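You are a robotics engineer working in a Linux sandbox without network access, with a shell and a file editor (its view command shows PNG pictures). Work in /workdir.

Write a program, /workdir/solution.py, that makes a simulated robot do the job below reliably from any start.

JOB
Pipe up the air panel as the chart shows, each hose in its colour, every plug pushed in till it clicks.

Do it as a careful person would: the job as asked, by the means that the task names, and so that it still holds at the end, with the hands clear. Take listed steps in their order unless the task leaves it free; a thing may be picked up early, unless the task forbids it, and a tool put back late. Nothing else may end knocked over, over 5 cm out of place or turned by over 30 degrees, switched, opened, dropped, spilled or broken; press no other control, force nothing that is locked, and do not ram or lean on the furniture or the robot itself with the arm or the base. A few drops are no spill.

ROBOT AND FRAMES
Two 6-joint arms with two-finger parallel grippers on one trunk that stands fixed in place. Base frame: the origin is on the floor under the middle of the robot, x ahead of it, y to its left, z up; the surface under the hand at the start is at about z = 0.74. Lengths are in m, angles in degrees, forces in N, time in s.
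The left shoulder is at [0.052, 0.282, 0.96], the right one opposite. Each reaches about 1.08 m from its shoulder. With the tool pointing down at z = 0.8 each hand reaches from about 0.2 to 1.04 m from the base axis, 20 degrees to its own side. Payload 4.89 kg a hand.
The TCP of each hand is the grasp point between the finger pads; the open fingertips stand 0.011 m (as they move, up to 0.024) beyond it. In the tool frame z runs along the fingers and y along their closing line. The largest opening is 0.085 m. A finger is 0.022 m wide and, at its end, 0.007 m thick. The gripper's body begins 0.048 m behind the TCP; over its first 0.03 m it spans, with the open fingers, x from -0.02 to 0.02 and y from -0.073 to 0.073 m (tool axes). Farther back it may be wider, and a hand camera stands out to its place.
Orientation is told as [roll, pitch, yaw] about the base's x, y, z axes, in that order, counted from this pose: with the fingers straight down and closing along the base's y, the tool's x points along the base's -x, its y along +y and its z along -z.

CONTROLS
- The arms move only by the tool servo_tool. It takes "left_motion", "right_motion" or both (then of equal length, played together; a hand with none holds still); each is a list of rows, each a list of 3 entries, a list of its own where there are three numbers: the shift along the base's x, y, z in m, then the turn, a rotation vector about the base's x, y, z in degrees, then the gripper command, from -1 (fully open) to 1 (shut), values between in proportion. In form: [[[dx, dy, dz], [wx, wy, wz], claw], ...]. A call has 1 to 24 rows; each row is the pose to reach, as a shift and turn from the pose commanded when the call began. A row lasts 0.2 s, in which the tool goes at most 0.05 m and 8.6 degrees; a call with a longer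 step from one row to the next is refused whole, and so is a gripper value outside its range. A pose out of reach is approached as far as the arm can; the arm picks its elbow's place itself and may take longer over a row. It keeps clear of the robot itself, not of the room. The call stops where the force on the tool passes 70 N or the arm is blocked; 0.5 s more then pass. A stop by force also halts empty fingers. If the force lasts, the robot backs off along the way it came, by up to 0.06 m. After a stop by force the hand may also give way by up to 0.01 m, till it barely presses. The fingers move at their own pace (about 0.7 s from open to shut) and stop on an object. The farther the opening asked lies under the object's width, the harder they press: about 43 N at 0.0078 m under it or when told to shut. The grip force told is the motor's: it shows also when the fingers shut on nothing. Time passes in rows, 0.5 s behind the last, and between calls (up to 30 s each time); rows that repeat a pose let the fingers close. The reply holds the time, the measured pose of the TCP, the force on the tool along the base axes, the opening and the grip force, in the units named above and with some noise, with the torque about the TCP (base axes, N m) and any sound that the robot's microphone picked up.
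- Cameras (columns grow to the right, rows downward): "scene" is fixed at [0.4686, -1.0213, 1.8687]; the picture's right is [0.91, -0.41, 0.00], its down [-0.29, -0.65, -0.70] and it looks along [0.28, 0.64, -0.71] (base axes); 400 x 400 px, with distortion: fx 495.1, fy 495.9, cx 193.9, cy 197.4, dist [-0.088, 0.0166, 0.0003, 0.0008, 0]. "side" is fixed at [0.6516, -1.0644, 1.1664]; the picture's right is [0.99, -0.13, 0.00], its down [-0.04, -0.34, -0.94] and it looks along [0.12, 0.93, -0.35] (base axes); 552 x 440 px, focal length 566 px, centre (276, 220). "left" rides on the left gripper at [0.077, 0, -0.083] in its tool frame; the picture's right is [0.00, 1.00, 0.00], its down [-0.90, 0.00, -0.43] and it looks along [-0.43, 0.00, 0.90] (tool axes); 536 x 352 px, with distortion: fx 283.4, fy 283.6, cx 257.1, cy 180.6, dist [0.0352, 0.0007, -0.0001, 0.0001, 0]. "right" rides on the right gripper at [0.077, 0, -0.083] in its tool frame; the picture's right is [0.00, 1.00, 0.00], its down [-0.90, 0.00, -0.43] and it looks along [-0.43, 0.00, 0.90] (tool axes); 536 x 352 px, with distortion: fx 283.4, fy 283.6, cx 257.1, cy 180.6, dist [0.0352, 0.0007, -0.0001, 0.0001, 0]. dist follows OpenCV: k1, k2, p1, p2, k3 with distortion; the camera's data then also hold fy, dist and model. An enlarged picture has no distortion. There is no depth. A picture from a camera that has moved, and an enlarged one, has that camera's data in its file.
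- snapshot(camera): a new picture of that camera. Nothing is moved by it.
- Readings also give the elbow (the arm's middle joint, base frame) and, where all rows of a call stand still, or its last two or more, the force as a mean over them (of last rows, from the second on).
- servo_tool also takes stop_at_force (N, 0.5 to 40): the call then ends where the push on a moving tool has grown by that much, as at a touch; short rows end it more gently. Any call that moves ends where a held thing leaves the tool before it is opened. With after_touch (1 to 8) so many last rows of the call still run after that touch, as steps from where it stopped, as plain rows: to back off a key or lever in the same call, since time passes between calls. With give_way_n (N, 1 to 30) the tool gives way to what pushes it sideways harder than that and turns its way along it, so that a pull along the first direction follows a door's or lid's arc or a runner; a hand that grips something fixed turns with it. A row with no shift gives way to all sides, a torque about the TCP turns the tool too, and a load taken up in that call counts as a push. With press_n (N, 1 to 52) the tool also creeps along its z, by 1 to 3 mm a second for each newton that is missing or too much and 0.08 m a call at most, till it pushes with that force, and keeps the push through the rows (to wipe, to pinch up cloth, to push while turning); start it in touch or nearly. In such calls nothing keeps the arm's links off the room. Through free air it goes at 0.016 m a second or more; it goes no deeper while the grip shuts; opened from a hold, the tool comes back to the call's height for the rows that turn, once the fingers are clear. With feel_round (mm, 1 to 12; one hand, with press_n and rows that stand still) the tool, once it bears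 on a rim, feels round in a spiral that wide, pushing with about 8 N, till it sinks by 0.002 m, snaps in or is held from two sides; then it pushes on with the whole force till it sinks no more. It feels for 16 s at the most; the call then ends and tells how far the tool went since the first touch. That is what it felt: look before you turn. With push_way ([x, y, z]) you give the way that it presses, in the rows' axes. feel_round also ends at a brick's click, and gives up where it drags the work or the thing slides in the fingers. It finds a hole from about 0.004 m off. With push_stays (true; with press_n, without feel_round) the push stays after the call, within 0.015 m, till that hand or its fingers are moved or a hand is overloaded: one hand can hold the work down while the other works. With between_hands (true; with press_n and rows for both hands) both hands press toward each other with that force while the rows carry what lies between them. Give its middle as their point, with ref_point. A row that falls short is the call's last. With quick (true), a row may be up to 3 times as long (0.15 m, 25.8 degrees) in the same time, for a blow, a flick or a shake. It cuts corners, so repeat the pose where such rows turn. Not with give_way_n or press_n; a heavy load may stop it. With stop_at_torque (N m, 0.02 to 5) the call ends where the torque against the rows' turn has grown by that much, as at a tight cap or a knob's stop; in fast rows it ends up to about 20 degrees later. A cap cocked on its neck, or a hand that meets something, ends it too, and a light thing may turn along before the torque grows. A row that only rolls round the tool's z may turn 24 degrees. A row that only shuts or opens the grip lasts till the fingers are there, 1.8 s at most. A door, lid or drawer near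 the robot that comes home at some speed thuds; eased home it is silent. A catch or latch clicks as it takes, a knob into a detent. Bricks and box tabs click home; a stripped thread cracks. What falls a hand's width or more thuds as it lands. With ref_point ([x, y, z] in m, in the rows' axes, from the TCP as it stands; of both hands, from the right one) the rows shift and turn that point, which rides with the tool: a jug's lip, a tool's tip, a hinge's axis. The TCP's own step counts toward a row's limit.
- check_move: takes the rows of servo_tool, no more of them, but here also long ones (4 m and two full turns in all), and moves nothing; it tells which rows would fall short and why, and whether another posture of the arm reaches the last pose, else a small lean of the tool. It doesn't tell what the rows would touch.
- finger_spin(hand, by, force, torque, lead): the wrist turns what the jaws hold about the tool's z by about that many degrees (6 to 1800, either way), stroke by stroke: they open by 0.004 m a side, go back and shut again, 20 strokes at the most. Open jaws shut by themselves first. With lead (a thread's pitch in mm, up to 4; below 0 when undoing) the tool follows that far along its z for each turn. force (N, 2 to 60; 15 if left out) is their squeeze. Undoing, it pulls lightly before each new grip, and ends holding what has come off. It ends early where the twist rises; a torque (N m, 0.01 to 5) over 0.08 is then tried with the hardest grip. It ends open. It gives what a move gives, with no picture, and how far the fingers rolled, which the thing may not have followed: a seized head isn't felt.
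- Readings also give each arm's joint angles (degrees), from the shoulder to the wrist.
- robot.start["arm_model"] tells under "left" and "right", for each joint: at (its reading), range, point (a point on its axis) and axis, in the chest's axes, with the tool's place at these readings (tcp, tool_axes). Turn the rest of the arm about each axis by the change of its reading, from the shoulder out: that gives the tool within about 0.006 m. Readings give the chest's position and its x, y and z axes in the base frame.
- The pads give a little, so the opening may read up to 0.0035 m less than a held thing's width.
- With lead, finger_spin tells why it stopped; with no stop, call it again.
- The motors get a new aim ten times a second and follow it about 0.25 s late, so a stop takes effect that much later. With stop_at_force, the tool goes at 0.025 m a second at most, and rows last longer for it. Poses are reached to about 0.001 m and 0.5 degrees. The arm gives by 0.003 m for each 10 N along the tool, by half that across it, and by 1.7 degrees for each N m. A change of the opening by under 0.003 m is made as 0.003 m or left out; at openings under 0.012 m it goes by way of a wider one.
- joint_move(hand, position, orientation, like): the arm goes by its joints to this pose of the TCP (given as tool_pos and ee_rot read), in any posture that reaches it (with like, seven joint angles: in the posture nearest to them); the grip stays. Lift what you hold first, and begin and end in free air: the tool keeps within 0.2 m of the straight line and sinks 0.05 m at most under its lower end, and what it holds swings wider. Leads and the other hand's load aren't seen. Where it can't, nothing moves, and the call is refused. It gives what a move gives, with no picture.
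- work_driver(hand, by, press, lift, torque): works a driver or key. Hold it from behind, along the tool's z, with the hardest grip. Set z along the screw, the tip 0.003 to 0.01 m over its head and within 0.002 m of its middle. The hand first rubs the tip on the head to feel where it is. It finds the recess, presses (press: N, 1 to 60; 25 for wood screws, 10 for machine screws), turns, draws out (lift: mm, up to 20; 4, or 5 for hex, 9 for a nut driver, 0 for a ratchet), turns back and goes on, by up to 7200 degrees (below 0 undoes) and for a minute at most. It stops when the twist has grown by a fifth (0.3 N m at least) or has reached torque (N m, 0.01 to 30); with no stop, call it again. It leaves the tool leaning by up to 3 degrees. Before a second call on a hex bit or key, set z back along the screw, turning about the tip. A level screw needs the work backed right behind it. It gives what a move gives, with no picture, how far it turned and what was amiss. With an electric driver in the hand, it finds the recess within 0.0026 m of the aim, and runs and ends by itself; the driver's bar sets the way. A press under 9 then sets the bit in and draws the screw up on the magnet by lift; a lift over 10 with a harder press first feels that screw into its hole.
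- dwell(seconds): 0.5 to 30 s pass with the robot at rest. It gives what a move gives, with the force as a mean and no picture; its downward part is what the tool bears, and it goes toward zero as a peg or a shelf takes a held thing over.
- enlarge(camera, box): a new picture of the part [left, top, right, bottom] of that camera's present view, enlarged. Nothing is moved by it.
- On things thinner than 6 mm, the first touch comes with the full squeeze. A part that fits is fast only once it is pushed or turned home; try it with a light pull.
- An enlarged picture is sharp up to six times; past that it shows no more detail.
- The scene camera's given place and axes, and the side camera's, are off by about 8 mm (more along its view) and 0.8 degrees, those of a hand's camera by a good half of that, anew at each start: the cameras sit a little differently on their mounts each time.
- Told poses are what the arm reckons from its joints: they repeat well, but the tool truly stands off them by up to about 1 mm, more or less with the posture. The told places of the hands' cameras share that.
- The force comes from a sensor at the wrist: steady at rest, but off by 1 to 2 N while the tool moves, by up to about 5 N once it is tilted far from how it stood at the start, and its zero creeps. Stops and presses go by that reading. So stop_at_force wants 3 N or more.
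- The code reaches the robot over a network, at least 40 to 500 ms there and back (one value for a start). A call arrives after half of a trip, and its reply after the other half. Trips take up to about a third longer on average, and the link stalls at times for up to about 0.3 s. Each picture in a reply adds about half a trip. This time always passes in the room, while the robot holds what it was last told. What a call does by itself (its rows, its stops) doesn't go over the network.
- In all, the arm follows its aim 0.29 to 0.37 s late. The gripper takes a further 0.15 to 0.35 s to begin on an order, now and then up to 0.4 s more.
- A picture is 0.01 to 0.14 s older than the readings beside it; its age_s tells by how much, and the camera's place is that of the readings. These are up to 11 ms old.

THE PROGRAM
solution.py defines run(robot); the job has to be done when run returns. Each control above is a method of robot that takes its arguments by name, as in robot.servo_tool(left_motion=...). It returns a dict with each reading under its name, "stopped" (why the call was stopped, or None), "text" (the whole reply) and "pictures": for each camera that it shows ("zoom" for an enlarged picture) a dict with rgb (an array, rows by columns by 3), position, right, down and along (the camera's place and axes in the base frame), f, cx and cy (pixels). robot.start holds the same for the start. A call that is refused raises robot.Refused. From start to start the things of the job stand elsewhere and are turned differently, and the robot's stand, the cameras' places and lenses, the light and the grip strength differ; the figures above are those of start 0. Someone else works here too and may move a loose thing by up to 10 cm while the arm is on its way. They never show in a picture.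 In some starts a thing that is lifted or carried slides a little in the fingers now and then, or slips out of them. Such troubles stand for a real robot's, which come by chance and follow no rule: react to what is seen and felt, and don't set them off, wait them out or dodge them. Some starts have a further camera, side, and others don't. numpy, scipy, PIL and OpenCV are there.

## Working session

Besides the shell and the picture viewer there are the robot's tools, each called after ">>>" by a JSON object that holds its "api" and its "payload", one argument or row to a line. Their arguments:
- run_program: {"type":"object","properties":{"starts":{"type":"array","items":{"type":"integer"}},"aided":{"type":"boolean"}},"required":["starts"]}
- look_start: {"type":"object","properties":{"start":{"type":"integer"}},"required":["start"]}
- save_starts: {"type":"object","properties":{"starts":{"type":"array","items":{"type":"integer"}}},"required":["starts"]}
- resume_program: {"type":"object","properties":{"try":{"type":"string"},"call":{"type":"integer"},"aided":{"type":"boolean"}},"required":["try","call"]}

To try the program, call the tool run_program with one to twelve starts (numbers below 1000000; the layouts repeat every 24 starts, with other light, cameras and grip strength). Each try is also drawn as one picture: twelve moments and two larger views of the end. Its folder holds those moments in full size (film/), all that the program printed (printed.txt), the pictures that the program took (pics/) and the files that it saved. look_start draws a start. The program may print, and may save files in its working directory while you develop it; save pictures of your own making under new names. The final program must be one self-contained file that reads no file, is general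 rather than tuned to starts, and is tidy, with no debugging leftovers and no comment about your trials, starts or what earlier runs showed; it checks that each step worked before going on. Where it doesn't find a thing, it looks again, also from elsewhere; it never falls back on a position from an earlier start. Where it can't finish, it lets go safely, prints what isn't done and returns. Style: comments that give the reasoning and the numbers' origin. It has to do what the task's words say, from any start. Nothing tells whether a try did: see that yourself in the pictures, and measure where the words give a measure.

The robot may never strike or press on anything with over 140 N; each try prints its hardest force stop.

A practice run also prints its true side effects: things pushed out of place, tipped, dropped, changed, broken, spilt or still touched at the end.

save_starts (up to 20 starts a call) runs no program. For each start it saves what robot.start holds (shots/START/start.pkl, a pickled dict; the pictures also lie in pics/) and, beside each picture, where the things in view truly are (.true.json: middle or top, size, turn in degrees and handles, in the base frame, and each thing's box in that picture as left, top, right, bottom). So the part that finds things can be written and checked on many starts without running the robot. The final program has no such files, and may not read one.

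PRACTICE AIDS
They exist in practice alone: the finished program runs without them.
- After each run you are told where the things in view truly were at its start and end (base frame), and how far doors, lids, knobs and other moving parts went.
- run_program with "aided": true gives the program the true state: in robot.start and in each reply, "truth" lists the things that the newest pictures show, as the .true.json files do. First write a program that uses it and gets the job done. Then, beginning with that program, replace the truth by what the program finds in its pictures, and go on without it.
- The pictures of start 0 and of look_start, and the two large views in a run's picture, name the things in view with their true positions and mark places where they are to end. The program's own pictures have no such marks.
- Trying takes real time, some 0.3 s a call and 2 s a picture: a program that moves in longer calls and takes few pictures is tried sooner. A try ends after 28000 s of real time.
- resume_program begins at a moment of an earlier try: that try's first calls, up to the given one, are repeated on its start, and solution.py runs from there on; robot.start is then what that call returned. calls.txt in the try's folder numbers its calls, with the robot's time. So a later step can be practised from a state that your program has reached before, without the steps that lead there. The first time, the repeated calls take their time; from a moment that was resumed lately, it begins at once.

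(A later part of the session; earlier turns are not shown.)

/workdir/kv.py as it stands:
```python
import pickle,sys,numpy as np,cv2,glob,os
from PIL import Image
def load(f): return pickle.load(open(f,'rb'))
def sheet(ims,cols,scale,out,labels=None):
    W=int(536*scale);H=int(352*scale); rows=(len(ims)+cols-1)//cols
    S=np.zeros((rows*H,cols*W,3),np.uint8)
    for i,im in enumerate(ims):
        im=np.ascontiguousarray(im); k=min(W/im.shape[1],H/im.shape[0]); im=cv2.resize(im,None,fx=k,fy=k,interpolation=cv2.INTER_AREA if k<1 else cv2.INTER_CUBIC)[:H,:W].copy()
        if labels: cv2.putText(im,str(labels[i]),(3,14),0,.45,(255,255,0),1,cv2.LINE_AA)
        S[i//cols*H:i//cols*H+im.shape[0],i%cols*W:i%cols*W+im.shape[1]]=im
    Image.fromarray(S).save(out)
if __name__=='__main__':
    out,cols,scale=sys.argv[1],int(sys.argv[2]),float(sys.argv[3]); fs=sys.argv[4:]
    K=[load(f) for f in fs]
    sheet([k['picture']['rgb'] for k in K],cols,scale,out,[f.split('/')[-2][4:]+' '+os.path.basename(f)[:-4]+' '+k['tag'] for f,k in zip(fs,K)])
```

>>> {"api": "run_program", "payload": {
  "starts": [1,4,5,6,7,8,9,10,11,12,13,14],
  "aided": true
}}

```text
start 1: the program ran to its end; ended at 1369 s after 815 calls; force stops 0; side effects: none; picture: runs/013_start1/film.png
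truly, at the start (base frame, m): blue air hose middle [0.899, 0.158, 0.743]; blue plug middle [0.908, -0.009, 0.746], turned -169.0 degrees; blue plug middle [0.891, 0.326, 0.746], turned -168.0 degrees; green air hose middle [0.956, 0.168, 0.743]; green plug middle [0.958, 0.0, 0.746], turned -172.0 degrees; green plug middle [0.955, 0.336, 0.746], turned -173.0 degrees; orange air hose middle [0.978, 0.114, 0.743]; orange plug middle [0.982, -0.054, 0.746], turned -169.0 degrees; orange plug middle [0.975, 0.281, 0.746], turned -170.0 degrees; blue air hose middle [0.921, -0.319, 0.744]; blue plug middle [0.879, -0.156, 0.747], turned -79.0 degrees; blue plug middle [0.948, -0.484, 0.746], turned -173.0 degrees; green air hose middle [0.969, -0.25, 0.743]; green plug middle [0.941, -0.085, 0.746], turned -170.0 degrees; green plug middle [0.995, -0.416, 0.746], turned -170.0 degrees; orange air hose middle [0.885, -0.334, 0.743]
truly, at the end (base frame, m): blue air hose middle [0.747, 0.032, 0.857]; blue plug middle [0.715, -0.027, 0.8], turned 121.0 degrees; blue plug middle [0.715, 0.057, 0.8], turned -31.0 degrees; green air hose middle [0.778, 0.05, 0.884]; green plug middle [0.82, 0.035, 0.8], turned 47.0 degrees; green plug middle [0.715, 0.1, 0.8], turned 3.0 degrees; orange air hose middle [0.788, 0.148, 0.884]; orange plug middle [0.82, 0.17, 0.8], turned 30.0 degrees; orange plug middle [0.715, 0.143, 0.8], turned 12.0 degrees; blue air hose middle [0.737, -0.145, 0.859]; blue plug middle [0.715, -0.073, 0.8], turned 11.0 degrees; blue plug middle [0.715, -0.157, 0.8], turned 180.0 degrees; green air hose middle [0.667, -0.257, 0.772]; green plug middle [0.595, -0.303, 0.646], turned 128.0 degrees; green plug middle [0.715, -0.2, 0.8], turned -180.0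 degrees; orange air hose middle [0.783, -0.218, 0.883]
green hose A-OUT: the plug is not where it was seen
green hose A-OUT: the plug is not where it was seen
green hose A-OUT: the plug is not where it was seen
green hose A-OUT: the plug is not where it was seen
green hose A-OUT: the plug is not where it was seen
green hose A-OUT: the plug is not where it was seen
green hose A-OUT: the plug is not where it was seen
green hose A-OUT: the plug is not where it was seen
green hose A-OUT: the plug is not where it was seen
green hose A-OUT: the plug is not where it was seen
green hose A-OUT: the plug is not where it was seen
green hose A-OUT: the plug is not where it was seen
green hose A-OUT: the plug is not where it was seen
green hose A-OUT: the plug is not where it was seen
green hose A-OUT: the plug is not where it was seen
green hose A-OUT: the plug is not where it was seen
green hose A-OUT: the plug is not where it was seen
green hose A-OUT: the plug is not where it was seen
green hose A-OUT: the plug is not where it was seen
green hose A-OUT: the plug is not where it was seen
green hose A-OUT: the plug is not where it was seen
green hose A-OUT: the plug is not where it was seen
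green hose A-OUT: the plug is not where it was seen
green hose A-OUT: the plug is not where it was seen
green hose A-OUT: the plug is not where it was seen
green hose A-OUT: the plug is not where it was seen
green hose A-OUT: the plug is not where it was seen
green hose A-OUT: the plug is not where it was seen
green hose A-OUT: the plug is not where it was seen
Not done: gate OUT

start 4: the program ran to its end; ended at 946 s after 410 calls; force stops 0; side effects: none; picture: runs/013_start4/film.png
truly, at the start (base frame, m): blue air hose middle [0.901, 0.007, 0.743]; blue plug middle [0.885, -0.16, 0.746], turned 178.0 degrees; blue plug middle [0.92, 0.174, 0.746], turned 176.0 degrees; green air hose middle [0.886, 0.063, 0.743]; green plug middle [0.867, -0.103, 0.746], turned 171.0 degrees; green plug middle [0.894, 0.231, 0.746], turned -179.0 degrees; orange air hose middle [1.001, 0.065, 0.743]; orange plug middle [0.959, -0.098, 0.746], turned 175.0 degrees; orange plug middle [1.043, 0.228, 0.746], turned 175.0 degrees; blue air hose middle [0.983, -0.341, 0.743]; blue plug middle [0.978, -0.174, 0.746], turned -166.0 degrees; blue plug middle [0.984, -0.508, 0.746], turned -161.0 degrees; green air hose middle [1.0, -0.386, 0.744]; green plug middle [0.952, -0.225, 0.747], turned -70.0 degrees; green plug middle [1.013, -0.552, 0.746], turned 177.0 degrees; orange air hose middle [0.945, -0.339, 0.743]
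truly, at the end (base frame, m): blue air hose middle [0.676, -0.053, 0.85]; blue plug middle [0.665, -0.127, 0.8], turned 149.0 degrees; blue plug middle [0.665, -0.043, 0.8], turned 30.0 degrees; green air hose middle [0.726, -0.055, 0.881]; green plug middle [0.77, -0.065, 0.8], turned 46.0 degrees; green plug middle [0.665, 0.0, 0.8], turned -2.0 degrees; orange air hose middle [0.738, 0.052, 0.884]; orange plug middle [0.77, 0.07, 0.8], turned 31.0 degrees; orange plug middle [0.665, 0.043, 0.8], turned 25.0 degrees; blue air hose middle [0.685, -0.249, 0.85]; blue plug middle [0.665, -0.173, 0.8], turned 29.0 degrees; blue plug middle [0.665, -0.257, 0.8], turned -179.0 degrees; green air hose middle [0.728, -0.244, 0.881]; green plug middle [0.77, -0.235, 0.8], turned 91.0 degrees; green plug middle [0.665, -0.3, 0.8], turned -149.0 degrees; orange air hose middle [0.732, -0.313, 0.881]
orange hose B-IN: the fingers shut to 11 mm, which is no plug
orange hose B-IN: the plug can't be reached
All plugs clicked and were seen to be home.

start 5: the program ran to its end; ended at 898 s after 342 calls; force stops 0; side effects: none; picture: runs/013_start5/film.png
truly, at the start (base frame, m): blue air hose middle [0.892, 0.187, 0.743]; blue plug middle [0.895, 0.019, 0.746], turned -171.0 degrees; blue plug middle [0.889, 0.355, 0.746], turned -170.0 degrees; green air hose middle [0.926, 0.294, 0.743]; green plug middle [0.943, 0.127, 0.746], turned -167.0 degrees; green plug middle [0.909, 0.461, 0.746], turned -168.0 degrees; orange air hose middle [0.979, 0.242, 0.743]; orange plug middle [0.966, 0.074, 0.746], turned -175.0 degrees; orange plug middle [0.991, 0.409, 0.746], turned -175.0 degrees; blue air hose middle [1.001, -0.167, 0.745]; blue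 plug middle [0.982, -0.001, 0.746], turned -174.0 degrees; blue plug middle [1.039, -0.33, 0.746], turned 12.0 degrees; green air hose middle [1.006, -0.256, 0.745]; green plug middle [0.953, -0.1, 0.747], turned -60.0 degrees; green plug middle [1.031, -0.421, 0.746], turned -168.0 degrees; orange air hose middle [0.901, -0.295, 0.743]
truly, at the end (base frame, m): blue air hose middle [0.734, 0.096, 0.852]; blue plug middle [0.715, 0.023, 0.8], turned 125.0 degrees; blue plug middle [0.715, 0.107, 0.8], turned 0.0 degrees; green air hose middle [0.778, 0.099, 0.882]; green plug middle [0.82, 0.085, 0.8], turned 31.0 degrees; green plug middle [0.715, 0.15, 0.8], turned -1.0 degrees; orange air hose middle [0.789, 0.194, 0.883]; orange plug middle [0.82, 0.22, 0.8], turned 30.0 degrees; orange plug middle [0.715, 0.193, 0.8], turned -1.0 degrees; blue air hose middle [0.731, -0.095, 0.86]; blue plug middle [0.715, -0.107, 0.8], turned -54.0 degrees; blue plug middle [0.715, -0.023, 0.8], turned -80.0 degrees; green air hose middle [0.783, -0.108, 0.87]; green plug middle [0.82, -0.085, 0.8], turned -30.0 degrees; green plug middle [0.715, -0.15, 0.8], turned 1.0 degrees; orange air hose middle [0.785, -0.168, 0.883]
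All plugs clicked and were seen to be home.

start 6: the program ran to its end; ended at 886 s after 359 calls; force stops 0; side effects: none; picture: runs/013_start6/film.png
truly, at the start (base frame, m): blue air hose middle [0.902, 0.108, 0.743]; blue plug middle [0.912, -0.06, 0.746], turned -168.0 degrees; blue plug middle [0.892, 0.276, 0.746], turned -168.0 degrees; green air hose middle [0.937, 0.098, 0.743]; green plug middle [0.944, -0.07, 0.746], turned -170.0 degrees; green plug middle [0.929, 0.266, 0.746], turned -171.0 degrees; orange air hose middle [0.958, 0.213, 0.743]; orange plug middle [0.983, 0.047, 0.746], turned -162.0 degrees; orange plug middle [0.933, 0.379, 0.746], turned -162.0 degrees; blue air hose middle [0.934, -0.393, 0.743]; blue plug middle [0.93, -0.226, 0.746], turned -170.0 degrees; blue plug middle [0.938, -0.561, 0.746], turned -169.0 degrees; green air hose middle [1.03, -0.301, 0.743]; green plug middle [1.007, -0.134, 0.746], turned -175.0 degrees; green plug middle [1.054, -0.467, 0.746], turned -176.0 degrees; orange air hose middle [0.892, -0.312, 0.743]
truly, at the end (base frame, m): blue air hose middle [0.735, -0.005, 0.855]; blue plug middle [0.715, -0.077, 0.8], turned 149.0 degrees; blue plug middle [0.715, 0.007, 0.8], turned -29.0 degrees; green air hose middle [0.773, -0.016, 0.86]; green plug middle [0.715, 0.05, 0.8], turned 178.0 degrees; green plug middle [0.82, -0.015, 0.8], turned -135.0 degrees; orange air hose middle [0.788, 0.096, 0.884]; orange plug middle [0.82, 0.12, 0.8], turned 29.0 degrees; orange plug middle [0.715, 0.093, 0.8], turned 2.0 degrees; blue air hose middle [0.73, -0.2, 0.847]; blue plug middle [0.715, -0.123, 0.8], turned 12.0 degrees; blue plug middle [0.715, -0.207, 0.8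], turned 180.0 degrees; green air hose middle [0.772, -0.194, 0.882]; green plug middle [0.715, -0.25, 0.8], turned 31.0 degrees; green plug middle [0.82, -0.185, 0.8], turned -30.0 degrees; orange air hose middle [0.785, -0.261, 0.878]
All plugs clicked and were seen to be home.

start 7: the program ran to its end; ended at 951 s after 367 calls; force stops 0; side effects: none; picture: runs/013_start7/film.png
truly, at the start (base frame, m): blue air hose middle [0.975, 0.181, 0.743]; blue plug middle [0.952, 0.018, 0.746], turned -168.0 degrees; blue plug middle [1.042, 0.334, 0.746], turned 156.0 degrees; green air hose middle [0.969, 0.264, 0.744]; green plug middle [1.007, 0.101, 0.746], turned -150.0 degrees; green plug middle [0.933, 0.427, 0.746], turned -167.0 degrees; orange air hose middle [1.048, 0.197, 0.743]; orange plug middle [1.013, 0.033, 0.746], turned 165.0 degrees; orange plug middle [1.083, 0.361, 0.746], turned 165.0 degrees; blue air hose middle [0.92, -0.302, 0.743]; blue plug middle [0.927, -0.134, 0.746], turned -174.0 degrees; blue plug middle [0.912, -0.47, 0.746], turned -174.0 degrees; green air hose middle [1.033, -0.187, 0.743]; green plug middle [1.002, -0.022, 0.746], turned -157.0 degrees; green plug middle [1.064, -0.352, 0.746], turned -159.0 degrees; orange air hose middle [0.906, -0.218, 0.743]
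truly, at the end (base frame, m): blue air hose middle [0.727, 0.098, 0.85]; blue plug middle [0.715, 0.023, 0.8], turned 150.0 degrees; blue plug middle [0.715, 0.107, 0.8], turned 28.0 degrees; green air hose middle [0.777, 0.096, 0.88]; green plug middle [0.82, 0.085, 0.8], turned 43.0 degrees; green plug middle [0.715, 0.15, 0.8], turned -4.0 degrees; orange air hose middle [0.791, 0.198, 0.882]; orange plug middle [0.82, 0.22, 0.8], turned 30.0 degrees; orange plug middle [0.715, 0.193, 0.8], turned 27.0 degrees; blue air hose middle [0.732, -0.098, 0.847]; blue plug middle [0.715, -0.023, 0.8], turned 32.0 degrees; blue plug middle [0.715, -0.107, 0.8], turned 180.0 degrees; green air hose middle [0.777, -0.095, 0.88]; green plug middle [0.715, -0.15, 0.8], turned 5.0 degrees; green plug middle [0.82, -0.085, 0.8], turned -30.0 degrees; orange air hose middle [0.784, -0.166, 0.882]
All plugs clicked and were seen to be home.

start 8: the program ran to its end; ended at 1339 s after 772 calls; force stops 0; side effects: none; picture: runs/013_start8/film.png
truly, at the start (base frame, m): blue air hose middle [0.901, 0.093, 0.743]; blue plug middle [0.899, -0.074, 0.746], turned -173.0 degrees; blue plug middle [0.903, 0.261, 0.746], turned -172.0 degrees; green air hose middle [0.932, 0.159, 0.743]; green plug middle [0.955, -0.007, 0.746], turned -165.0 degrees; green plug middle [0.91, 0.326, 0.746], turned -166.0 degrees; orange air hose middle [0.991, 0.099, 0.743]; orange plug middle [0.989, -0.069, 0.746], turned -171.0 degrees; orange plug middle [0.994, 0.267, 0.746], turned -172.0 degrees; blue air hose middle [0.948, -0.336, 0.743]; blue plug middle [0.948, -0.168, 0.746], turned 45.0 degrees; blue plug middle [0.948, -0.504, 0.746], turned -169.0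 degrees; green air hose middle [1.032, -0.305, 0.743]; green plug middle [1.007, -0.139, 0.746], turned -160.0 degrees; green plug middle [1.057, -0.471, 0.746], turned -161.0 degrees; orange air hose middle [0.933, -0.282, 0.743]
truly, at the end (base frame, m): blue air hose middle [0.737, -0.006, 0.856]; blue plug middle [0.715, 0.007, 0.8], turned 179.0 degrees; blue plug middle [0.715, -0.077, 0.8], turned -56.0 degrees; green air hose middle [0.775, -0.017, 0.858]; green plug middle [0.82, -0.015, 0.8], turned 74.0 degrees; green plug middle [0.715, 0.05, 0.8], turned 1.0 degrees; orange air hose middle [0.789, 0.094, 0.883]; orange plug middle [0.82, 0.12, 0.8], turned 31.0 degrees; orange plug middle [0.715, 0.093, 0.8], turned 1.0 degrees; blue air hose middle [0.734, -0.198, 0.852]; blue plug middle [0.715, -0.123, 0.8], turned 36.0 degrees; blue plug middle [0.715, -0.207, 0.8], turned -177.0 degrees; green air hose middle [0.78, -0.201, 0.869]; green plug middle [0.715, -0.25, 0.8], turned -61.0 degrees; green plug middle [0.82, -0.185, 0.8], turned -90.0 degrees; orange air hose middle [0.668, -0.356, 0.775]
green hose A-OUT: the plug has slid so that it can't be pushed home
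orange hose B-IN: no plug of its colour was found
orange hose B-IN: no plug of its colour was found
orange hose B-IN: the plug is not where it was seen
orange hose B-IN: the plug is not where it was seen
orange hose B-IN: no plug of its colour was found
orange hose B-IN: no plug of its colour was found
orange hose B-IN: no plug of its colour was found
orange hose B-IN: no plug of its colour was found
orange hose B-IN: no plug of its colour was found
orange hose B-IN: no plug of its colour was found
orange hose B-IN: no plug of its colour was found
orange hose B-IN: no plug of its colour was found
orange hose B-IN: no plug of its colour was found
orange hose B-IN: no plug of its colour was found
orange hose B-IN: no plug of its colour was found
orange hose B-IN: no plug of its colour was found
orange hose B-IN: no plug of its colour was found
orange hose B-IN: no plug of its colour was found
orange hose B-IN: no plug of its colour was found
orange hose B-IN: no plug of its colour was found
orange hose B-IN: no plug of its colour was found
orange hose B-IN: no plug of its colour was found
orange hose B-IN: no plug of its colour was found
orange hose B-IN: no plug of its colour was found
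orange hose B-IN: no plug of its colour was found
orange hose B-IN: no plug of its colour was found
orange hose B-IN: no plug of its colour was found
orange hose B-IN: no plug of its colour was found
orange hose B-IN: no plug of its colour was found
Not done: gate IN

start 9: the program ran to its end; ended at 862 s after 399 calls; force stops 0; side effects: none; picture: runs/013_start9/film.png
truly, at the start (base frame, m): blue air hose middle [1.008, 0.012, 0.743]; blue plug middle [1.0, -0.156, 0.746], turned 172.0 degrees; blue plug middle [1.014, 0.18, 0.746], turned 174.0 degrees; green air hose middle [0.918, 0.04, 0.743]; green plug middle [0.915, -0.124, 0.746], turned 171.0 degrees; green plug middle [0.874, 0.201, 0.746], turned -153.0 degrees; orange air hose middle [1.033, 0.084, 0.744]; orange plug middle [1.038, -0.084, 0.746], turned 6.0 degrees; orange plug middle [1.05, 0.251, 0.746], turned 174.0 degrees; blue air hose middle [1.054, -0.329, 0.743]; blue plug middle [1.06, -0.161, 0.746], turned -173.0 degrees; blue plug middle [1.047, -0.497, 0.746], turned -173.0 degrees; green air hose middle [0.967, -0.403, 0.743]; green plug middle [0.967, -0.235, 0.746], turned -168.0 degrees; green plug middle [0.967, -0.571, 0.746], turned -170.0 degrees; orange air hose middle [0.891, -0.358, 0.743]
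truly, at the end (base frame, m): blue air hose middle [0.738, -0.058, 0.86]; blue plug middle [0.715, -0.127, 0.8], turned 120.0 degrees; blue plug middle [0.715, -0.043, 0.8], turned 0.0 degrees; green air hose middle [0.778, -0.059, 0.864]; green plug middle [0.715, 0.0, 0.8], turned 178.0 degrees; green plug middle [0.82, -0.065, 0.8], turned -135.0 degrees; orange air hose middle [0.788, 0.036, 0.882]; orange plug middle [0.82, 0.07, 0.8], turned 88.0 degrees; orange plug middle [0.715, 0.043, 0.8], turned -59.0 degrees; blue air hose middle [0.73, -0.247, 0.863]; blue plug middle [0.715, -0.173, 0.8], turned 42.0 degrees; blue plug middle [0.715, -0.257, 0.8], turned 150.0 degrees; green air hose middle [0.784, -0.25, 0.873]; green plug middle [0.82, -0.235, 0.8], turned 152.0 degrees; green plug middle [0.715, -0.3, 0.8], turned -177.0 degrees; orange air hose middle [0.785, -0.321, 0.884]
All plugs clicked and were seen to be home.

start 10: the program ran to its end; ended at 769 s after 353 calls; force stops 0; side effects: none; picture: runs/013_start10/film.png
truly, at the start (base frame, m): blue air hose middle [0.872, 0.184, 0.743]; blue plug middle [0.881, 0.016, 0.746], turned -169.0 degrees; blue plug middle [0.863, 0.351, 0.746], turned -168.0 degrees; green air hose middle [0.888, 0.252, 0.743]; green plug middle [0.893, 0.084, 0.746], turned -171.0 degrees; green plug middle [0.883, 0.42, 0.746], turned -172.0 degrees; orange air hose middle [0.969, 0.174, 0.743]; orange plug middle [0.94, 0.008, 0.746], turned 180.0 degrees; orange plug middle [0.999, 0.339, 0.746], turned 179.0 degrees; blue air hose middle [0.896, -0.207, 0.743]; blue plug middle [0.892, -0.039, 0.746], turned -170.0 degrees; blue plug middle [0.901, -0.375, 0.746], turned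 -169.0 degrees; green air hose middle [0.922, -0.274, 0.743]; green plug middle [0.919, -0.106, 0.746], turned -167.0 degrees; green plug middle [0.925, -0.442, 0.746], turned -169.0 degrees; orange air hose middle [0.834, -0.23, 0.743]
truly, at the end (base frame, m): blue air hose middle [0.686, 0.094, 0.853]; blue plug middle [0.665, 0.107, 0.8], turned -180.0 degrees; blue plug middle [0.665, 0.023, 0.8], turned -58.0 degrees; green air hose middle [0.727, 0.097, 0.882]; green plug middle [0.77, 0.085, 0.8], turned 62.0 degrees; green plug middle [0.665, 0.15, 0.8], turned -1.0 degrees; orange air hose middle [0.738, 0.186, 0.88]; orange plug middle [0.665, 0.193, 0.8], turned -179.0 degrees; orange plug middle [0.77, 0.22, 0.8], turned -144.0 degrees; blue air hose middle [0.682, -0.098, 0.859]; blue plug middle [0.665, -0.107, 0.8], turned -1.0 degrees; blue plug middle [0.665, -0.023, 0.8], turned -140.0 degrees; green air hose middle [0.732, -0.099, 0.871]; green plug middle [0.77, -0.085, 0.8], turned 150.0 degrees; green plug middle [0.665, -0.15, 0.8], turned 180.0 degrees; orange air hose middle [0.733, -0.17, 0.884]
All plugs clicked and were seen to be home.

start 11: the program ran to its end; ended at 890 s after 401 calls; force stops 0; side effects: none; picture: runs/013_start11/film.png
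truly, at the start (base frame, m): blue air hose middle [0.86, 0.078, 0.743]; blue plug middle [0.867, -0.09, 0.746], turned -175.0 degrees; blue plug middle [0.852, 0.246, 0.746], turned -175.0 degrees; green air hose middle [0.873, 0.166, 0.743]; green plug middle [0.886, -0.002, 0.746], turned -176.0 degrees; green plug middle [0.859, 0.333, 0.746], turned -175.0 degrees; orange air hose middle [0.941, 0.103, 0.743]; orange plug middle [0.919, -0.064, 0.746], turned -178.0 degrees; orange plug middle [0.962, 0.269, 0.746], turned -178.0 degrees; blue air hose middle [0.896, -0.383, 0.743]; blue plug middle [0.901, -0.215, 0.746], turned -173.0 degrees; blue plug middle [0.891, -0.551, 0.746], turned -172.0 degrees; green air hose middle [0.912, -0.304, 0.743]; green plug middle [0.909, -0.136, 0.746], turned -167.0 degrees; green plug middle [0.915, -0.472, 0.746], turned -169.0 degrees; orange air hose middle [0.855, -0.313, 0.743]
truly, at the end (base frame, m): blue air hose middle [0.688, -0.006, 0.858]; blue plug middle [0.665, 0.007, 0.8], turned -176.0 degrees; blue plug middle [0.665, -0.077, 0.8], turned -60.0 degrees; green air hose middle [0.716, -0.022, 0.86]; green plug middle [0.77, -0.015, 0.8], turned 37.0 degrees; green plug middle [0.665, 0.05, 0.8], turned -27.0 degrees; orange air hose middle [0.74, 0.1, 0.884]; orange plug middle [0.665, 0.093, 0.8], turned -151.0 degrees; orange plug middle [0.77, 0.12, 0.8], turned -150.0 degrees; blue air hose middle [0.694, -0.184, 0.849]; blue plug middle [0.665, -0.123, 0.8], turned 160.0 degrees; blue plug middle [0.665, -0.207, 0.8], turned -153.0 degrees; green air hose middle [0.73, -0.203, 0.884]; green plug middle [0.77, -0.185, 0.8], turned 150.0 degrees; green plug middle [0.665, -0.25, 0.8], turned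 -180.0 degrees; orange air hose middle [0.737, -0.285, 0.887]
blue hose P-AIR: the plug has slid so that it can't be pushed home
orange hose B-IN: the right arm was stopped: stopped in row 1 (right hand): the held thing left the tool; the commanded pose is now the measured one
All plugs clicked and were seen to be home.

start 12: the program ran to its end; ended at 929 s after 355 calls; force stops 0; side effects: none; picture: runs/013_start12/film.png
truly, at the start (base frame, m): blue air hose middle [0.842, 0.112, 0.743]; blue plug middle [0.857, -0.055, 0.746], turned -167.0 degrees; blue plug middle [0.827, 0.279, 0.746], turned -166.0 degrees; green air hose middle [0.91, 0.062, 0.743]; green plug middle [0.936, -0.104, 0.746], turned -164.0 degrees; green plug middle [0.885, 0.228, 0.746], turned -165.0 degrees; orange air hose middle [0.926, 0.205, 0.743]; orange plug middle [0.985, 0.047, 0.746], turned -150.0 degrees; orange plug middle [0.868, 0.362, 0.746], turned -151.0 degrees; blue air hose middle [0.9, -0.311, 0.743]; blue plug middle [0.897, -0.143, 0.746], turned -170.0 degrees; blue plug middle [0.902, -0.479, 0.746], turned -170.0 degrees; green air hose middle [0.988, -0.353, 0.743]; green plug middle [0.948, -0.19, 0.746], turned -154.0 degrees; green plug middle [1.028, -0.516, 0.746], turned -156.0 degrees; orange air hose middle [0.862, -0.293, 0.743]
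truly, at the end (base frame, m): blue air hose middle [0.684, -0.005, 0.858]; blue plug middle [0.665, -0.077, 0.8], turned 119.0 degrees; blue plug middle [0.665, 0.007, 0.8], turned -6.0 degrees; green air hose middle [0.735, 0.0, 0.871]; green plug middle [0.77, -0.015, 0.8], turned 31.0 degrees; green plug middle [0.665, 0.05, 0.8], turned 1.0 degrees; orange air hose middle [0.739, 0.092, 0.882]; orange plug middle [0.77, 0.12, 0.8], turned 32.0 degrees; orange plug middle [0.665, 0.093, 0.8], turned 0.0 degrees; blue air hose middle [0.684, -0.198, 0.852]; blue plug middle [0.665, -0.123, 0.8], turned 39.0 degrees; blue plug middle [0.665, -0.207, 0.8], turned -179.0 degrees; green air hose middle [0.735, -0.21, 0.885]; green plug middle [0.77, -0.185, 0.8], turned 179.0 degrees; green plug middle [0.665, -0.25, 0.8], turned -179.0 degrees; orange air hose middle [0.736, -0.269, 0.882]
All plugs clicked and were seen to be home.

start 13: the program ran to its end; ended at 828 s after 355 calls; force stops 0; side effects: none; picture: runs/013_start13/film.png
truly, at the start (base frame, m): blue air hose middle [0.866, 0.07, 0.743]; blue plug middle [0.854, -0.098, 0.746], turned -176.0 degrees; blue plug middle [0.878, 0.237, 0.746], turned -175.0 degrees; green air hose middle [0.918, 0.07, 0.743]; green plug middle [0.925, -0.098, 0.746], turned -170.0 degrees; green plug middle [0.911, 0.238, 0.746], turned -171.0 degrees; orange air hose middle [0.968, 0.124, 0.743]; orange plug middle [0.948, -0.043, 0.746], turned -177.0 degrees; orange plug middle [0.987, 0.291, 0.746], turned -178.0 degrees; blue air hose middle [0.896, -0.34, 0.743]; blue plug middle [0.901, -0.172, 0.746], turned -173.0 degrees; blue plug middle [0.89, -0.508, 0.746], turned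 -173.0 degrees; green air hose middle [0.917, -0.394, 0.743]; green plug middle [0.925, -0.226, 0.746], turned -171.0 degrees; green plug middle [0.91, -0.562, 0.746], turned -172.0 degrees; orange air hose middle [0.837, -0.336, 0.743]
truly, at the end (base frame, m): blue air hose middle [0.676, -0.001, 0.851]; blue plug middle [0.665, -0.077, 0.8], turned 150.0 degrees; blue plug middle [0.665, 0.007, 0.8], turned 29.0 degrees; green air hose middle [0.725, -0.008, 0.875]; green plug middle [0.77, -0.015, 0.8], turned 62.0 degrees; green plug middle [0.665, 0.05, 0.8], turned 30.0 degrees; orange air hose middle [0.735, 0.114, 0.886]; orange plug middle [0.77, 0.12, 0.8], turned 31.0 degrees; orange plug middle [0.665, 0.093, 0.8], turned 30.0 degrees; blue air hose middle [0.684, -0.196, 0.857]; blue plug middle [0.665, -0.207, 0.8], turned 2.0 degrees; blue plug middle [0.665, -0.123, 0.8], turned -139.0 degrees; green air hose middle [0.733, -0.199, 0.869]; green plug middle [0.77, -0.185, 0.8], turned 151.0 degrees; green plug middle [0.665, -0.25, 0.8], turned -178.0 degrees; orange air hose middle [0.734, -0.267, 0.883]
All plugs clicked and were seen to be home.

start 14: the program ran to its end; ended at 807 s after 351 calls; force stops 0; side effects: none; picture: runs/013_start14/film.png
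truly, at the start (base frame, m): blue air hose middle [0.952, 0.173, 0.744]; blue plug middle [0.997, 0.013, 0.746], turned -171.0 degrees; blue plug middle [0.912, 0.335, 0.746], turned -153.0 degrees; green air hose middle [0.932, 0.164, 0.743]; green plug middle [0.887, 0.002, 0.747], turned 74.0 degrees; green plug middle [0.97, 0.327, 0.746], turned 168.0 degrees; orange air hose middle [1.011, 0.266, 0.743]; orange plug middle [0.993, 0.099, 0.746], turned -176.0 degrees; orange plug middle [1.029, 0.433, 0.746], turned -177.0 degrees; blue air hose middle [0.952, -0.276, 0.743]; blue plug middle [0.946, -0.108, 0.746], turned -169.0 degrees; blue plug middle [0.958, -0.444, 0.746], turned -169.0 degrees; green air hose middle [1.023, -0.216, 0.743]; green plug middle [1.013, -0.049, 0.746], turned -165.0 degrees; green plug middle [1.034, -0.384, 0.746], turned -166.0 degrees; orange air hose middle [0.917, -0.112, 0.744]
truly, at the end (base frame, m): blue air hose middle [0.731, 0.095, 0.862]; blue plug middle [0.715, 0.023, 0.8], turned 127.0 degrees; blue plug middle [0.715, 0.107, 0.8], turned 0.0 degrees; green air hose middle [0.785, 0.098, 0.872]; green plug middle [0.715, 0.15, 0.8], turned -179.0 degrees; green plug middle [0.82, 0.085, 0.8], turned -149.0 degrees; orange air hose middle [0.788, 0.199, 0.884]; orange plug middle [0.82, 0.22, 0.8], turned 30.0 degrees; orange plug middle [0.715, 0.193, 0.8], turned 7.0 degrees; blue air hose middle [0.732, -0.098, 0.857]; blue plug middle [0.715, -0.023, 0.8], turned 30.0 degrees; blue plug middle [0.715, -0.107, 0.8], turned 180.0 degrees; green air hose middle [0.781, -0.105, 0.869]; green plug middle [0.82, -0.085, 0.8], turned 151.0 degrees; green plug middle [0.715, -0.15, 0.8], turned 155.0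 degrees; orange air hose middle [0.785, -0.173, 0.885]
All plugs clicked and were seen to be home.
```

```bash
cd /workdir && grep -n "SETBACK" runs/013_start1/log.txt | head -3; grep -n "SETBACK" runs/013_start8/log.txt | head -4; cat lg.sh; cat sh.sh; cat tr.py
```

```text
162:[206.6] SETBACK the plug is not where it was seen
189:[230.7] SETBACK the plug is not where it was seen
215:[252.5] SETBACK the plug is not where it was seen
151:[202.1] SETBACK the plug has slid so that it can't be pushed home
304:[397.4] SETBACK no plug of its colour was found
323:[412.8] SETBACK no plug of its colour was found
347:[436.3] SETBACK the plug is not where it was seen
#!/bin/sh
# lg.sh RUN from to [all]
if [ -n "$4" ]; then F="^NOTHING"; else F="   [rl] n="; fi
awk -v a=$2 -v b=$3 '{t=substr($1,2)+0; if (t>=a && t<=b) print}' runs/$1/log.txt | grep -v "$F" | cut -c1-${W:-210}
#!/bin/sh
# sh.sh run cols scale n n n ...
r=$1; c=$2; s=$3; shift; shift; shift; f=""
for n in "$@"; do f="$f $(ls runs/$r/k$(printf %03d $n).pkl)"; done
python3 kv.py tmp/m.png $c $s $f
import sys,glob,numpy as np
from kv import *
d=sys.argv[1]; c=np.array(eval(sys.argv[2])); last=None
for f in sorted(glob.glob(f'runs/{d}/k*.pkl')):
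    k=load(f)
    for t in k['truth'] or []:
        if 'plug' in t['name'] and np.linalg.norm(np.array(t['centre'])-c)<.012:
            s=(t['centre'],t['tilt'],t['yaw'])
            if s!=last: print(f[-8:-4],k['time'],k['tag'],s); last=s
```

View /workdir/runs/013_start1/film.png

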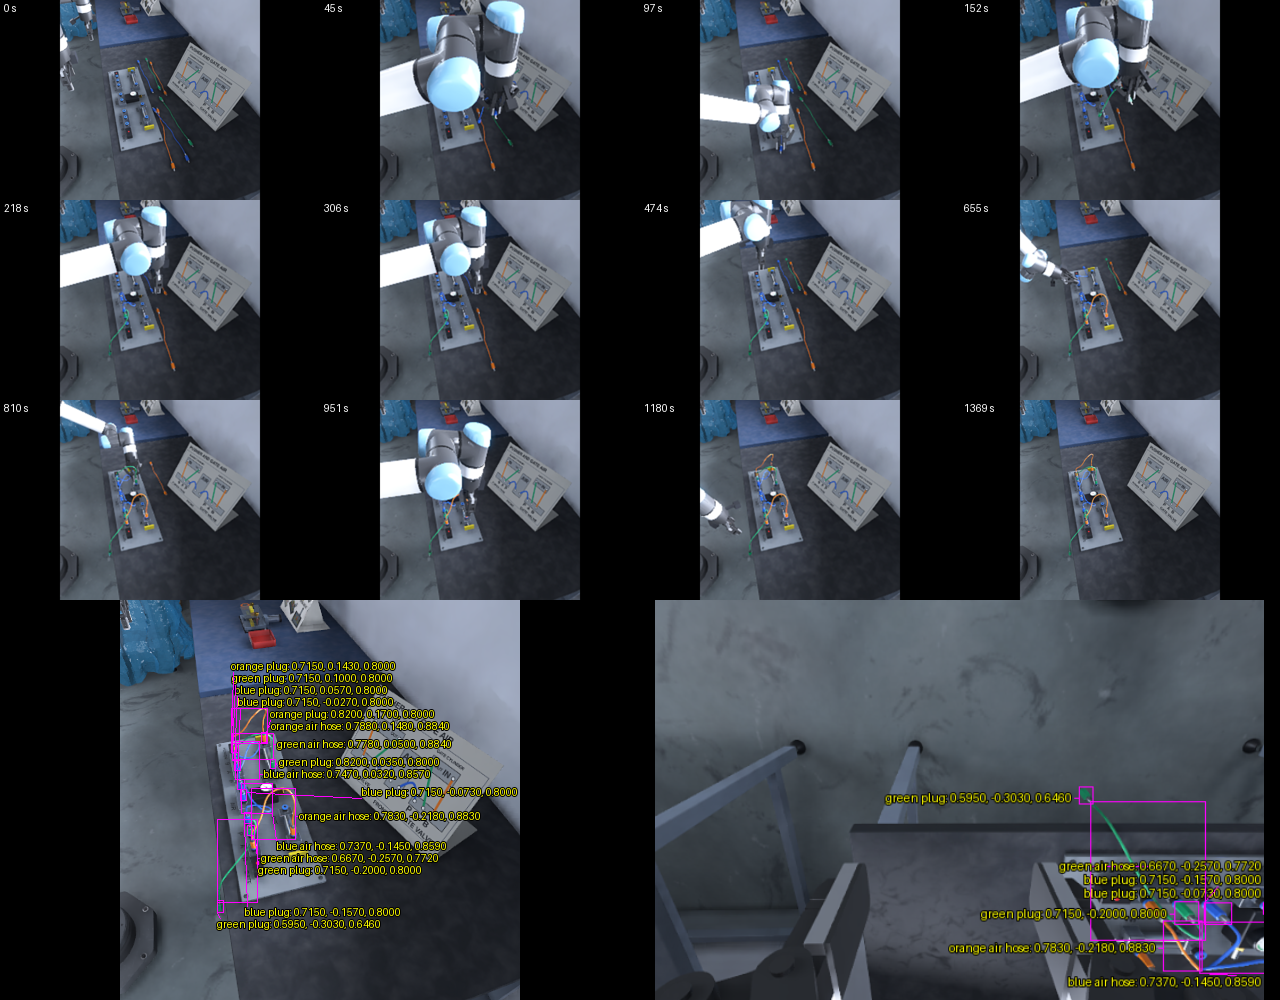

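```bash
cd /workdir && W=190 ./lg.sh 013_start1 135 210 all; echo; W=170 ./lg.sh 013_start8 320 400 all
```

```text
[137.7]    r n=17  p=[0.9785, -0.3268, 0.8404] q=[2, 74, 20, 99, 109, -107] F=[0.4, -1.3, 0.5] w=0.07  
[137.7]    pic k023 close green
[139.0]    r n=2  p=[0.9231, -0.3551, 0.8399] q=[1, 59, 49, 115, 109, -109] F=[0.5, -0.6, 0.3] w=0.07  
[139.0]    pic k024 close green
[139.0] pinpoint [ 0.9941 -0.4103  0.7451] -81 0.4 miss 0.1 behind 0.65 fill 0.88
[139.0] grasp [ 0.2788 -0.3613  0.0065] -81 0 moved [ 0.0003 -0.0004 -0.    ] 0.4 10 -45 0.029 True
[141.8]    r n=4  p=[0.9897, -0.3973, 0.7945] q=[3, 76, 32, 124, 133, -112] F=[0.7, -1.5, 0.4] w=0.0284  
[142.7]    r n=1  p=[0.9898, -0.3974, 0.7808] q=[3, 78, 32, 125, 133, -112] F=[0.6, -1.8, 0.9] w=0.0284  
[144.0]    r n=1 {'stop_at_force': 5} p=[0.9899, -0.3975, 0.765] q=[3, 79, 31, 126, 133, -112] F=[0.7, -2.2, 1.8] w=0.0284  
[144.0] down [0.0002 0.0003 0.0004]
[145.3]    r n=1  p=[0.9899, -0.397, 0.7658] q=[3, 79, 31, 126, 133, -112] F=[0.7, -1.9, 2.0] w=0.0147  
[146.1]    r n=1  p=[0.9895, -0.3974, 0.7843] q=[3, 77, 32, 124, 133, -112] F=[0.9, -1.4, 0.6] w=0.0147  
[146.1]    pic k025 held
[146.1] measure 0.79 [ 0.592  -0.0173 -1.2032] [-2.0049  0.5854 -1.0738] w 0.0147 behind 0.27
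[146.1] hold slant 45 covered 12 past -1.6
[146.1] approach (-1, 'A') [0.0099 0.0131 0.0004 0.0128 0.0144]
[151.9]    r n=13  p=[0.87, -0.4002, 1.1092] q=[-8, 50, 23, 73, 90, -117] F=[-0.3, -0.5, -0.6] w=0.0147  
[155.4]    r n=14  p=[0.7456, -0.5132, 1.123] q=[-19, 26, 60, 87, 90, -50] F=[0.4, -0.1, -0.2] w=0.0147  
[158.9]    r n=14  p=[0.6565, -0.539, 1.0648] q=[-33, 2, 121, 163, 67, -25] F=[0.3, -1.4, 0.2] w=0.0147  
[158.9]    pic k026 hang
[163.7]    r n=20  p=[0.6965, -0.1993, 0.8501] q=[10, 36, 117, 198, 98, 8] F=[-0.1, -1.2, 0.3] w=0.0147  
[164.6]    r n=1  p=[0.6965, -0.1982, 0.8425] q=[10, 38, 117, 199, 98, 8] F=[0.2, -1.2, 0.9] w=0.0147  
[164.6]    pic k027 port (-1, 'A')
[164.6] measure 0.97 [ 1.8503  0.8035 -1.0879] [ 1.1175  0.054  -0.7634] w 0.0147 behind 0.23
[164.6] hold slant 45 covered 12 past -3.4
[164.6]    pic k028 port (-1, 'A')
[164.6] ring [ 0.2957 -0.2461 -0.3704] 0.81
[168.9]    r n=1  p=[0.6973, -0.1996, 0.8405] q=[10, 38, 117, 199, 98, 7] F=[0.2, -1.2, 0.5] w=0.0147  
[170.2]    r n=1 {'stop_at_force': 7} p=[0.6969, -0.1994, 0.8295] q=[10, 39, 117, 201, 98, 7] F=[-1.2, -1.7, 7.5] w=0.0147  
[170.2] probe 0.0036600498497266765 [-0.506   0.3368 -3.66  ] [-1.2 -1.7  7.5]
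[171.4]    r n=1 {'stop_at_force': 22} p=[0.6966, -0.2001, 0.821] q=[10, 41, 117, 204, 98, 8] F=[-3.9, -2.1, 18.5] w=0.0147 snap 
[171.4] push 22 -0.01216980979669597 snap 0.0147 39.9
[173.1]    r n=1  p=[0.6965, -0.2001, 0.821] q=[10, 41, 117, 204, 98, 8] F=[0.1, -1.1, 1.1] w=0.0264  
[174.4]    r n=3  p=[0.6544, -0.1997, 0.8743] q=[11, 30, 124, 199, 98, 8] F=[0.7, -1.0, 0.3] w=0.0264  
[174.4]    pic k029 seat (-1, 'A')
[174.4] lift (-1, 'A') None 0.1
[184.6]    r n=10  p=[0.7927, -0.3467, 1.025] q=[-4, 41, 50, 80, 91, -4] F=[0.5, 0.1, 0.1] w=0.0851  
[184.6]    pic k030 end green
[184.6] scan [ 0.7413 -0.3469  0.7393] [('green', [-0.063, -0.219, 0.006], -153, 9.0, 0.5), ('green', [-0.025, -0.191, 0.013], -131, 8.9, 0.51), ('green', [0.008, -0.108, 0.012], 136, 5.9, 0
[184.6] option [ 0.6518 -0.2682  0.7457] 12.48 (170, -20, False)
[184.6] option [ 0.6899 -0.2399  0.7519] 23.87 None
[184.6] option [ 0.7235 -0.1567  0.7517] 20.94 None
[189.5]    r n=3  p=[0.8575, -0.2506, 1.0295] q=[3, 48, 38, 86, 90, 3] F=[-0.4, -0.2, 0.0] w=0.0851  
[189.5]    pic k031 end green
[189.5] scan [ 0.8561 -0.2504  0.7393] [('blue', [0.049, -0.115, 0.013], 77, 7.1, 0.59), ('orange', [0.16, -0.403, 0.006], -90, 6.3, 0.53), ('orange', [0.182, -0.123, 0.006], 84, 0.0, 0.96),
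[191.7]    r n=4  p=[0.8307, -0.1031, 1.0296] q=[13, 52, 30, 82, 90, 14] F=[0.6, -0.4, 0.1] w=0.0851  
[191.7]    pic k032 end green
[191.7] scan [ 0.83   -0.1027  0.7393] [('blue', [0.009, -0.136, 0.013], -117, 5.1, 0.69), ('blue', [0.191, 0.086, 0.007], 102, 6.7, 0.61), ('blue', [0.191, 0.12, 0.007], 78, 8.0, 0.55), ('b
[194.3]    r n=3  p=[0.74, -0.0515, 1.0257] q=[18, 47, 39, 76, 87, 17] F=[-0.2, -0.1, 0.3] w=0.0851  
[194.3]    pic k033 end green
[194.3] scan [ 0.689  -0.0515  0.7393] [('blue', [0.025, -0.051, 0.013], 123, 7.5, 0.58), ('blue', [0.041, -0.147, 0.013], 160, 5.0, 0.7), ('blue', [0.082, -0.169, 0.013], -37, 7.7, 0.57), (
[194.3] option [ 0.7429 -0.2547  0.7515] 23.02 None
[198.2]    r n=5  p=[0.6264, -0.2506, 1.0252] q=[3, 19, 83, 92, 90, 3] F=[0.1, 0.4, -0.2] w=0.0851  
[198.2]    pic k034 end green
[198.2] scan [ 0.5742 -0.2506  0.7393] []
[205.2]    r n=24  p=[0.5665, -0.2396, 0.8398] q=[3, 18, 130, 167, 85, 168] F=[0.0, -0.4, 0.7] w=0.0704  
[205.2]    pic k035 close green
[206.6]    r n=3  p=[0.5945, -0.3354, 0.8397] q=[-10, 18, 129, 165, 81, 156] F=[-0.2, -0.1, 0.5] w=0.0704  
[206.6]    pic k036 close green
[206.6] SETBACK the plug is not where it was seen
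[206.6]    pic k037 setback
[207.7]    r n=1  p=[0.5945, -0.335, 0.8397] q=[-9, 18, 129, 165, 81, 156] F=[-0.2, 0.1, 0.3] w=0.0704  
[208.9]    r n=2  p=[0.5946, -0.3351, 0.8802] q=[-9, 12, 128, 158, 81, 156] F=[-0.4, -0.4, -0.2] w=0.0704  

[329.6]    r n=15  p=[0.9246, -0.5208, 1.0473] q=[-16, 57, 19, 81, 89, -16] F=[-0.8, 0.2, 1.0] w=0.0848  
[329.6]    pic k050 survey orange
[329.6] scan [ 0.9549 -0.5198  0.7396] [('orange', [0.208, -0.344, 0.007], -94, 0.0, 0.98)]
[329.6] option [ 0.9226 -0.4438  0.7461] 0.7 (-10, -40, True)
[332.6]    r n=7  p=[0.898, -0.2008, 1.0436] q=[6, 50, 35, 95, 91, 6] F=[0.2, -0.2, 0.8] w=0.0848  
[332.6]    pic k051 survey orange
[332.6] scan [ 0.9543 -0.1998  0.7396] [('blue', [0.184, 0.032, 0.007], -91, 0.0, 0.97), ('green', [0.238, 0.099, 0.006], 97, 2.0, 0.95), ('orange', [0.226, -0.018, 0.006
[332.6] option [ 0.9403 -0.1183  0.7461] 1.39 (10, -33, True)
[332.6] option [ 0.987  -0.0626  0.746 ] 22.57 (135, -20, False)
[338.1]    r n=14  p=[0.9296, -0.3875, 0.8407] q=[-1, 69, 26, 91, 110, -77] F=[0.4, -1.3, 0.2] w=0.07  
[338.1]    pic k052 close orange
[340.2]    r n=1  p=[0.8926, -0.361, 0.8392] q=[0, 61, 42, 98, 109, -75] F=[0.2, -0.7, 0.4] w=0.07  
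[340.2]    pic k053 close orange
[340.2] pinpoint [ 0.9235 -0.4426  0.7471] -93 -0.1 miss 0.09 behind 0.76 fill 0.87
[340.2] grasp [ 0.2088 -0.3428  0.0065] -93 0 moved [ 0.0009  0.0012 -0.    ] 0.7 -10 -40 0.029 True
[342.9]    r n=3  p=[0.9265, -0.4312, 0.7948] q=[0, 79, 18, 85, 129, -72] F=[0.2, -1.2, 1.2] w=0.0288  
[343.8]    r n=1  p=[0.9268, -0.4314, 0.7816] q=[0, 80, 18, 86, 129, -72] F=[1.5, -1.1, 2.0] w=0.0288  
[345.2]    r n=1 {'stop_at_force': 5} p=[0.9267, -0.4314, 0.7649] q=[0, 80, 18, 87, 129, -72] F=[0.6, -1.4, 2.1] w=0.0288  
[345.2] down [ 0.0004 -0.0004 -0.0007]
[346.8]    r n=1  p=[0.9267, -0.4312, 0.7653] q=[0, 80, 18, 87, 129, -72] F=[1.1, -1.0, 2.3] w=0.0148  
[348.6]    r n=1  p=[0.9267, -0.4312, 0.785] q=[0, 79, 18, 86, 129, -72] F=[0.8, -1.5, 0.8] w=0.0148  
[348.6]    pic k054 held
[348.6] measure 0.79 [ 1.0652  0.2731 -0.9335] [-2.6987  1.5376  0.451 ] w 0.0148 behind 0.34
[348.6] hold slant 51 covered 15 past -0.8
[348.6] approach (-1, 'B') [0.0108 0.0143 0.001  0.0146 0.0146]
[354.9]    r n=12  p=[0.8659, -0.4307, 1.1089] q=[-10, 49, 25, 73, 90, -87] F=[-0.1, -0.5, -0.4] w=0.0148  
[360.4]    r n=23  p=[0.6562, -0.6338, 1.062] q=[-45, 7, 120, 168, 56, -32] F=[-0.9, 1.0, 1.0] w=0.0148  
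[360.4]    pic k055 hang
[365.3]    r n=20  p=[0.6958, -0.2942, 0.8481] q=[-1, 38, 124, 214, 89, -1] F=[-1.0, 1.6, 1.7] w=0.0148  
[366.3]    r n=1  p=[0.6954, -0.2939, 0.8399] q=[-1, 39, 124, 215, 89, -1] F=[-1.3, 1.5, 2.3] w=0.0148  
[366.3]    pic k056 port (-1, 'B')
[366.3] measure 0.93 [ 0.9524 -0.6431 -1.0177] [1.0061 0.3587 0.1299] w 0.0148 behind 0.3
[366.3] hold slant 52 covered 15 past -1.7
[366.3]    pic k057 port (-1, 'B')
[366.3] ring [ 0.73   -0.0427 -0.6639] 0.77
[370.9]    r n=1  p=[0.6968, -0.2926, 0.837] q=[-1, 40, 124, 216, 89, -1] F=[-0.7, 1.7, 2.3] w=0.0148  
[372.2]    r n=1 {'stop_at_force': 7} p=[0.6964, -0.2928, 0.8252] q=[-1, 42, 124, 218, 89, -1] F=[-4.1, 1.6, 7.3] w=0.0148  
[372.2] probe 0.005077174804195339 [-0.6588 -0.1831 -5.0772] [-4.1  1.6  7.3]
[373.4]    r n=1 {'stop_at_force': 22} p=[0.6965, -0.293, 0.817] q=[-1, 44, 123, 220, 89, -1] F=[-2.6, 1.5, 16.2] w=0.0148 snap 
[373.4] push 22 -0.0135224845627488 snap 0.0148 27.3
[375.2]    r n=1  p=[0.6963, -0.2931, 0.817] q=[-1, 44, 123, 220, 89, -1] F=[-0.8, 1.5, 2.2] w=0.0255  
[376.6]    r n=3  p=[0.6494, -0.293, 0.867] q=[-1, 33, 132, 216, 89, -1] F=[-0.1, 1.5, 1.8] w=0.0255  
[376.6]    pic k058 seat (-1, 'B')
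[376.6] lift (-1, 'B') None 0.2
[386.2]    r n=11  p=[0.7915, -0.4421, 1.025] q=[-12, 40, 51, 81, 92, -12] F=[0.6, -0.4, 0.8] w=0.0851  
[386.2]    pic k059 end orange
[386.2] scan [ 0.7408 -0.4409  0.7396] []
[389.1]    r n=3  p=[0.8822, -0.3456, 1.0291] q=[-4, 56, 22, 73, 90, -4] F=[0.1, -0.4, 0.0] w=0.0851  
[389.1]    pic k060 end orange
[389.1] scan [ 0.8555 -0.3443  0.7396] []
[391.5]    r n=4  p=[0.8551, -0.1981, 1.028] q=[6, 56, 22, 73, 90, 6] F=[0.4, -1.0, 0.1] w=0.0848  
[391.5]    pic k061 end orange
[391.5] scan [ 0.8292 -0.1966  0.7396] [('blue', [0.029, -0.175, 0.012], -155, 9.0, 0.5), ('blue', [0.184, 0.032, 0.006], -92, 0.0, 0.96), ('blue', [0.185, 0.079, 0.006],
[394.0]    r n=3  p=[0.7396, -0.1467, 1.0244] q=[11, 39, 52, 81, 88, 10] F=[1.7, -0.9, 0.5] w=0.0848  
[394.0]    pic k062 end orange
[394.0] scan [ 0.6882 -0.1455  0.7396] [('blue', [0.034, -0.131, 0.013], 155, 6.5, 0.63), ('green', [0.087, -0.151, 0.013], -103, 7.9, 0.55), ('green', [0.101, -0.119, 0.
[397.4]    r n=5  p=[0.6252, -0.3459, 1.0242] q=[-6, 16, 87, 93, 91, -6] F=[1.4, -0.2, 0.5] w=0.0848  
[397.4]    pic k063 end orange
[397.4] scan [ 0.5736 -0.3448  0.7396] []
[397.4] SETBACK no plug of its colour was found
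[397.4]    pic k064 setback
[399.2]    r n=1  p=[0.6252, -0.3459, 1.0243] q=[-6, 16, 87, 93, 91, -6] F=[1.0, -0.1, 0.4] w=0.0848  
```

```bash
cd /workdir && cat kv.py; python3 kv.py tmp/m.png 3 1 runs/013_start1/k026.pkl runs/013_start1/k027.pkl runs/013_start1/k030.pkl runs/013_start1/k034.pkl runs/013_start1/k035.pkl runs/013_start1/k037.pkl runs/013_start8/k055.pkl runs/013_start8/k059.pkl runs/013_start8/k064.pkl
```

```text
import pickle,sys,numpy as np,cv2,glob,os
from PIL import Image
def load(f): return pickle.load(open(f,'rb'))
def sheet(ims,cols,scale,out,labels=None):
    W=int(536*scale);H=int(352*scale); rows=(len(ims)+cols-1)//cols
    S=np.zeros((rows*H,cols*W,3),np.uint8)
    for i,im in enumerate(ims):
        im=np.ascontiguousarray(im); k=min(W/im.shape[1],H/im.shape[0]); im=cv2.resize(im,None,fx=k,fy=k,interpolation=cv2.INTER_AREA if k<1 else cv2.INTER_CUBIC)[:H,:W].copy()
        if labels: cv2.putText(im,str(labels[i]),(3,14),0,.45,(255,255,0),1,cv2.LINE_AA)
        S[i//cols*H:i//cols*H+im.shape[0],i%cols*W:i%cols*W+im.shape[1]]=im
    Image.fromarray(S).save(out)
if __name__=='__main__':
    out,cols,scale=sys.argv[1],int(sys.argv[2]),float(sys.argv[3]); fs=sys.argv[4:]
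    K=[load(f) for f in fs]
    sheet([k['picture']['rgb'] for k in K],cols,scale,out,[f.split('/')[-2][4:]+' '+os.path.basename(f)[:-4]+' '+k['tag'] for f,k in zip(fs,K)])
```

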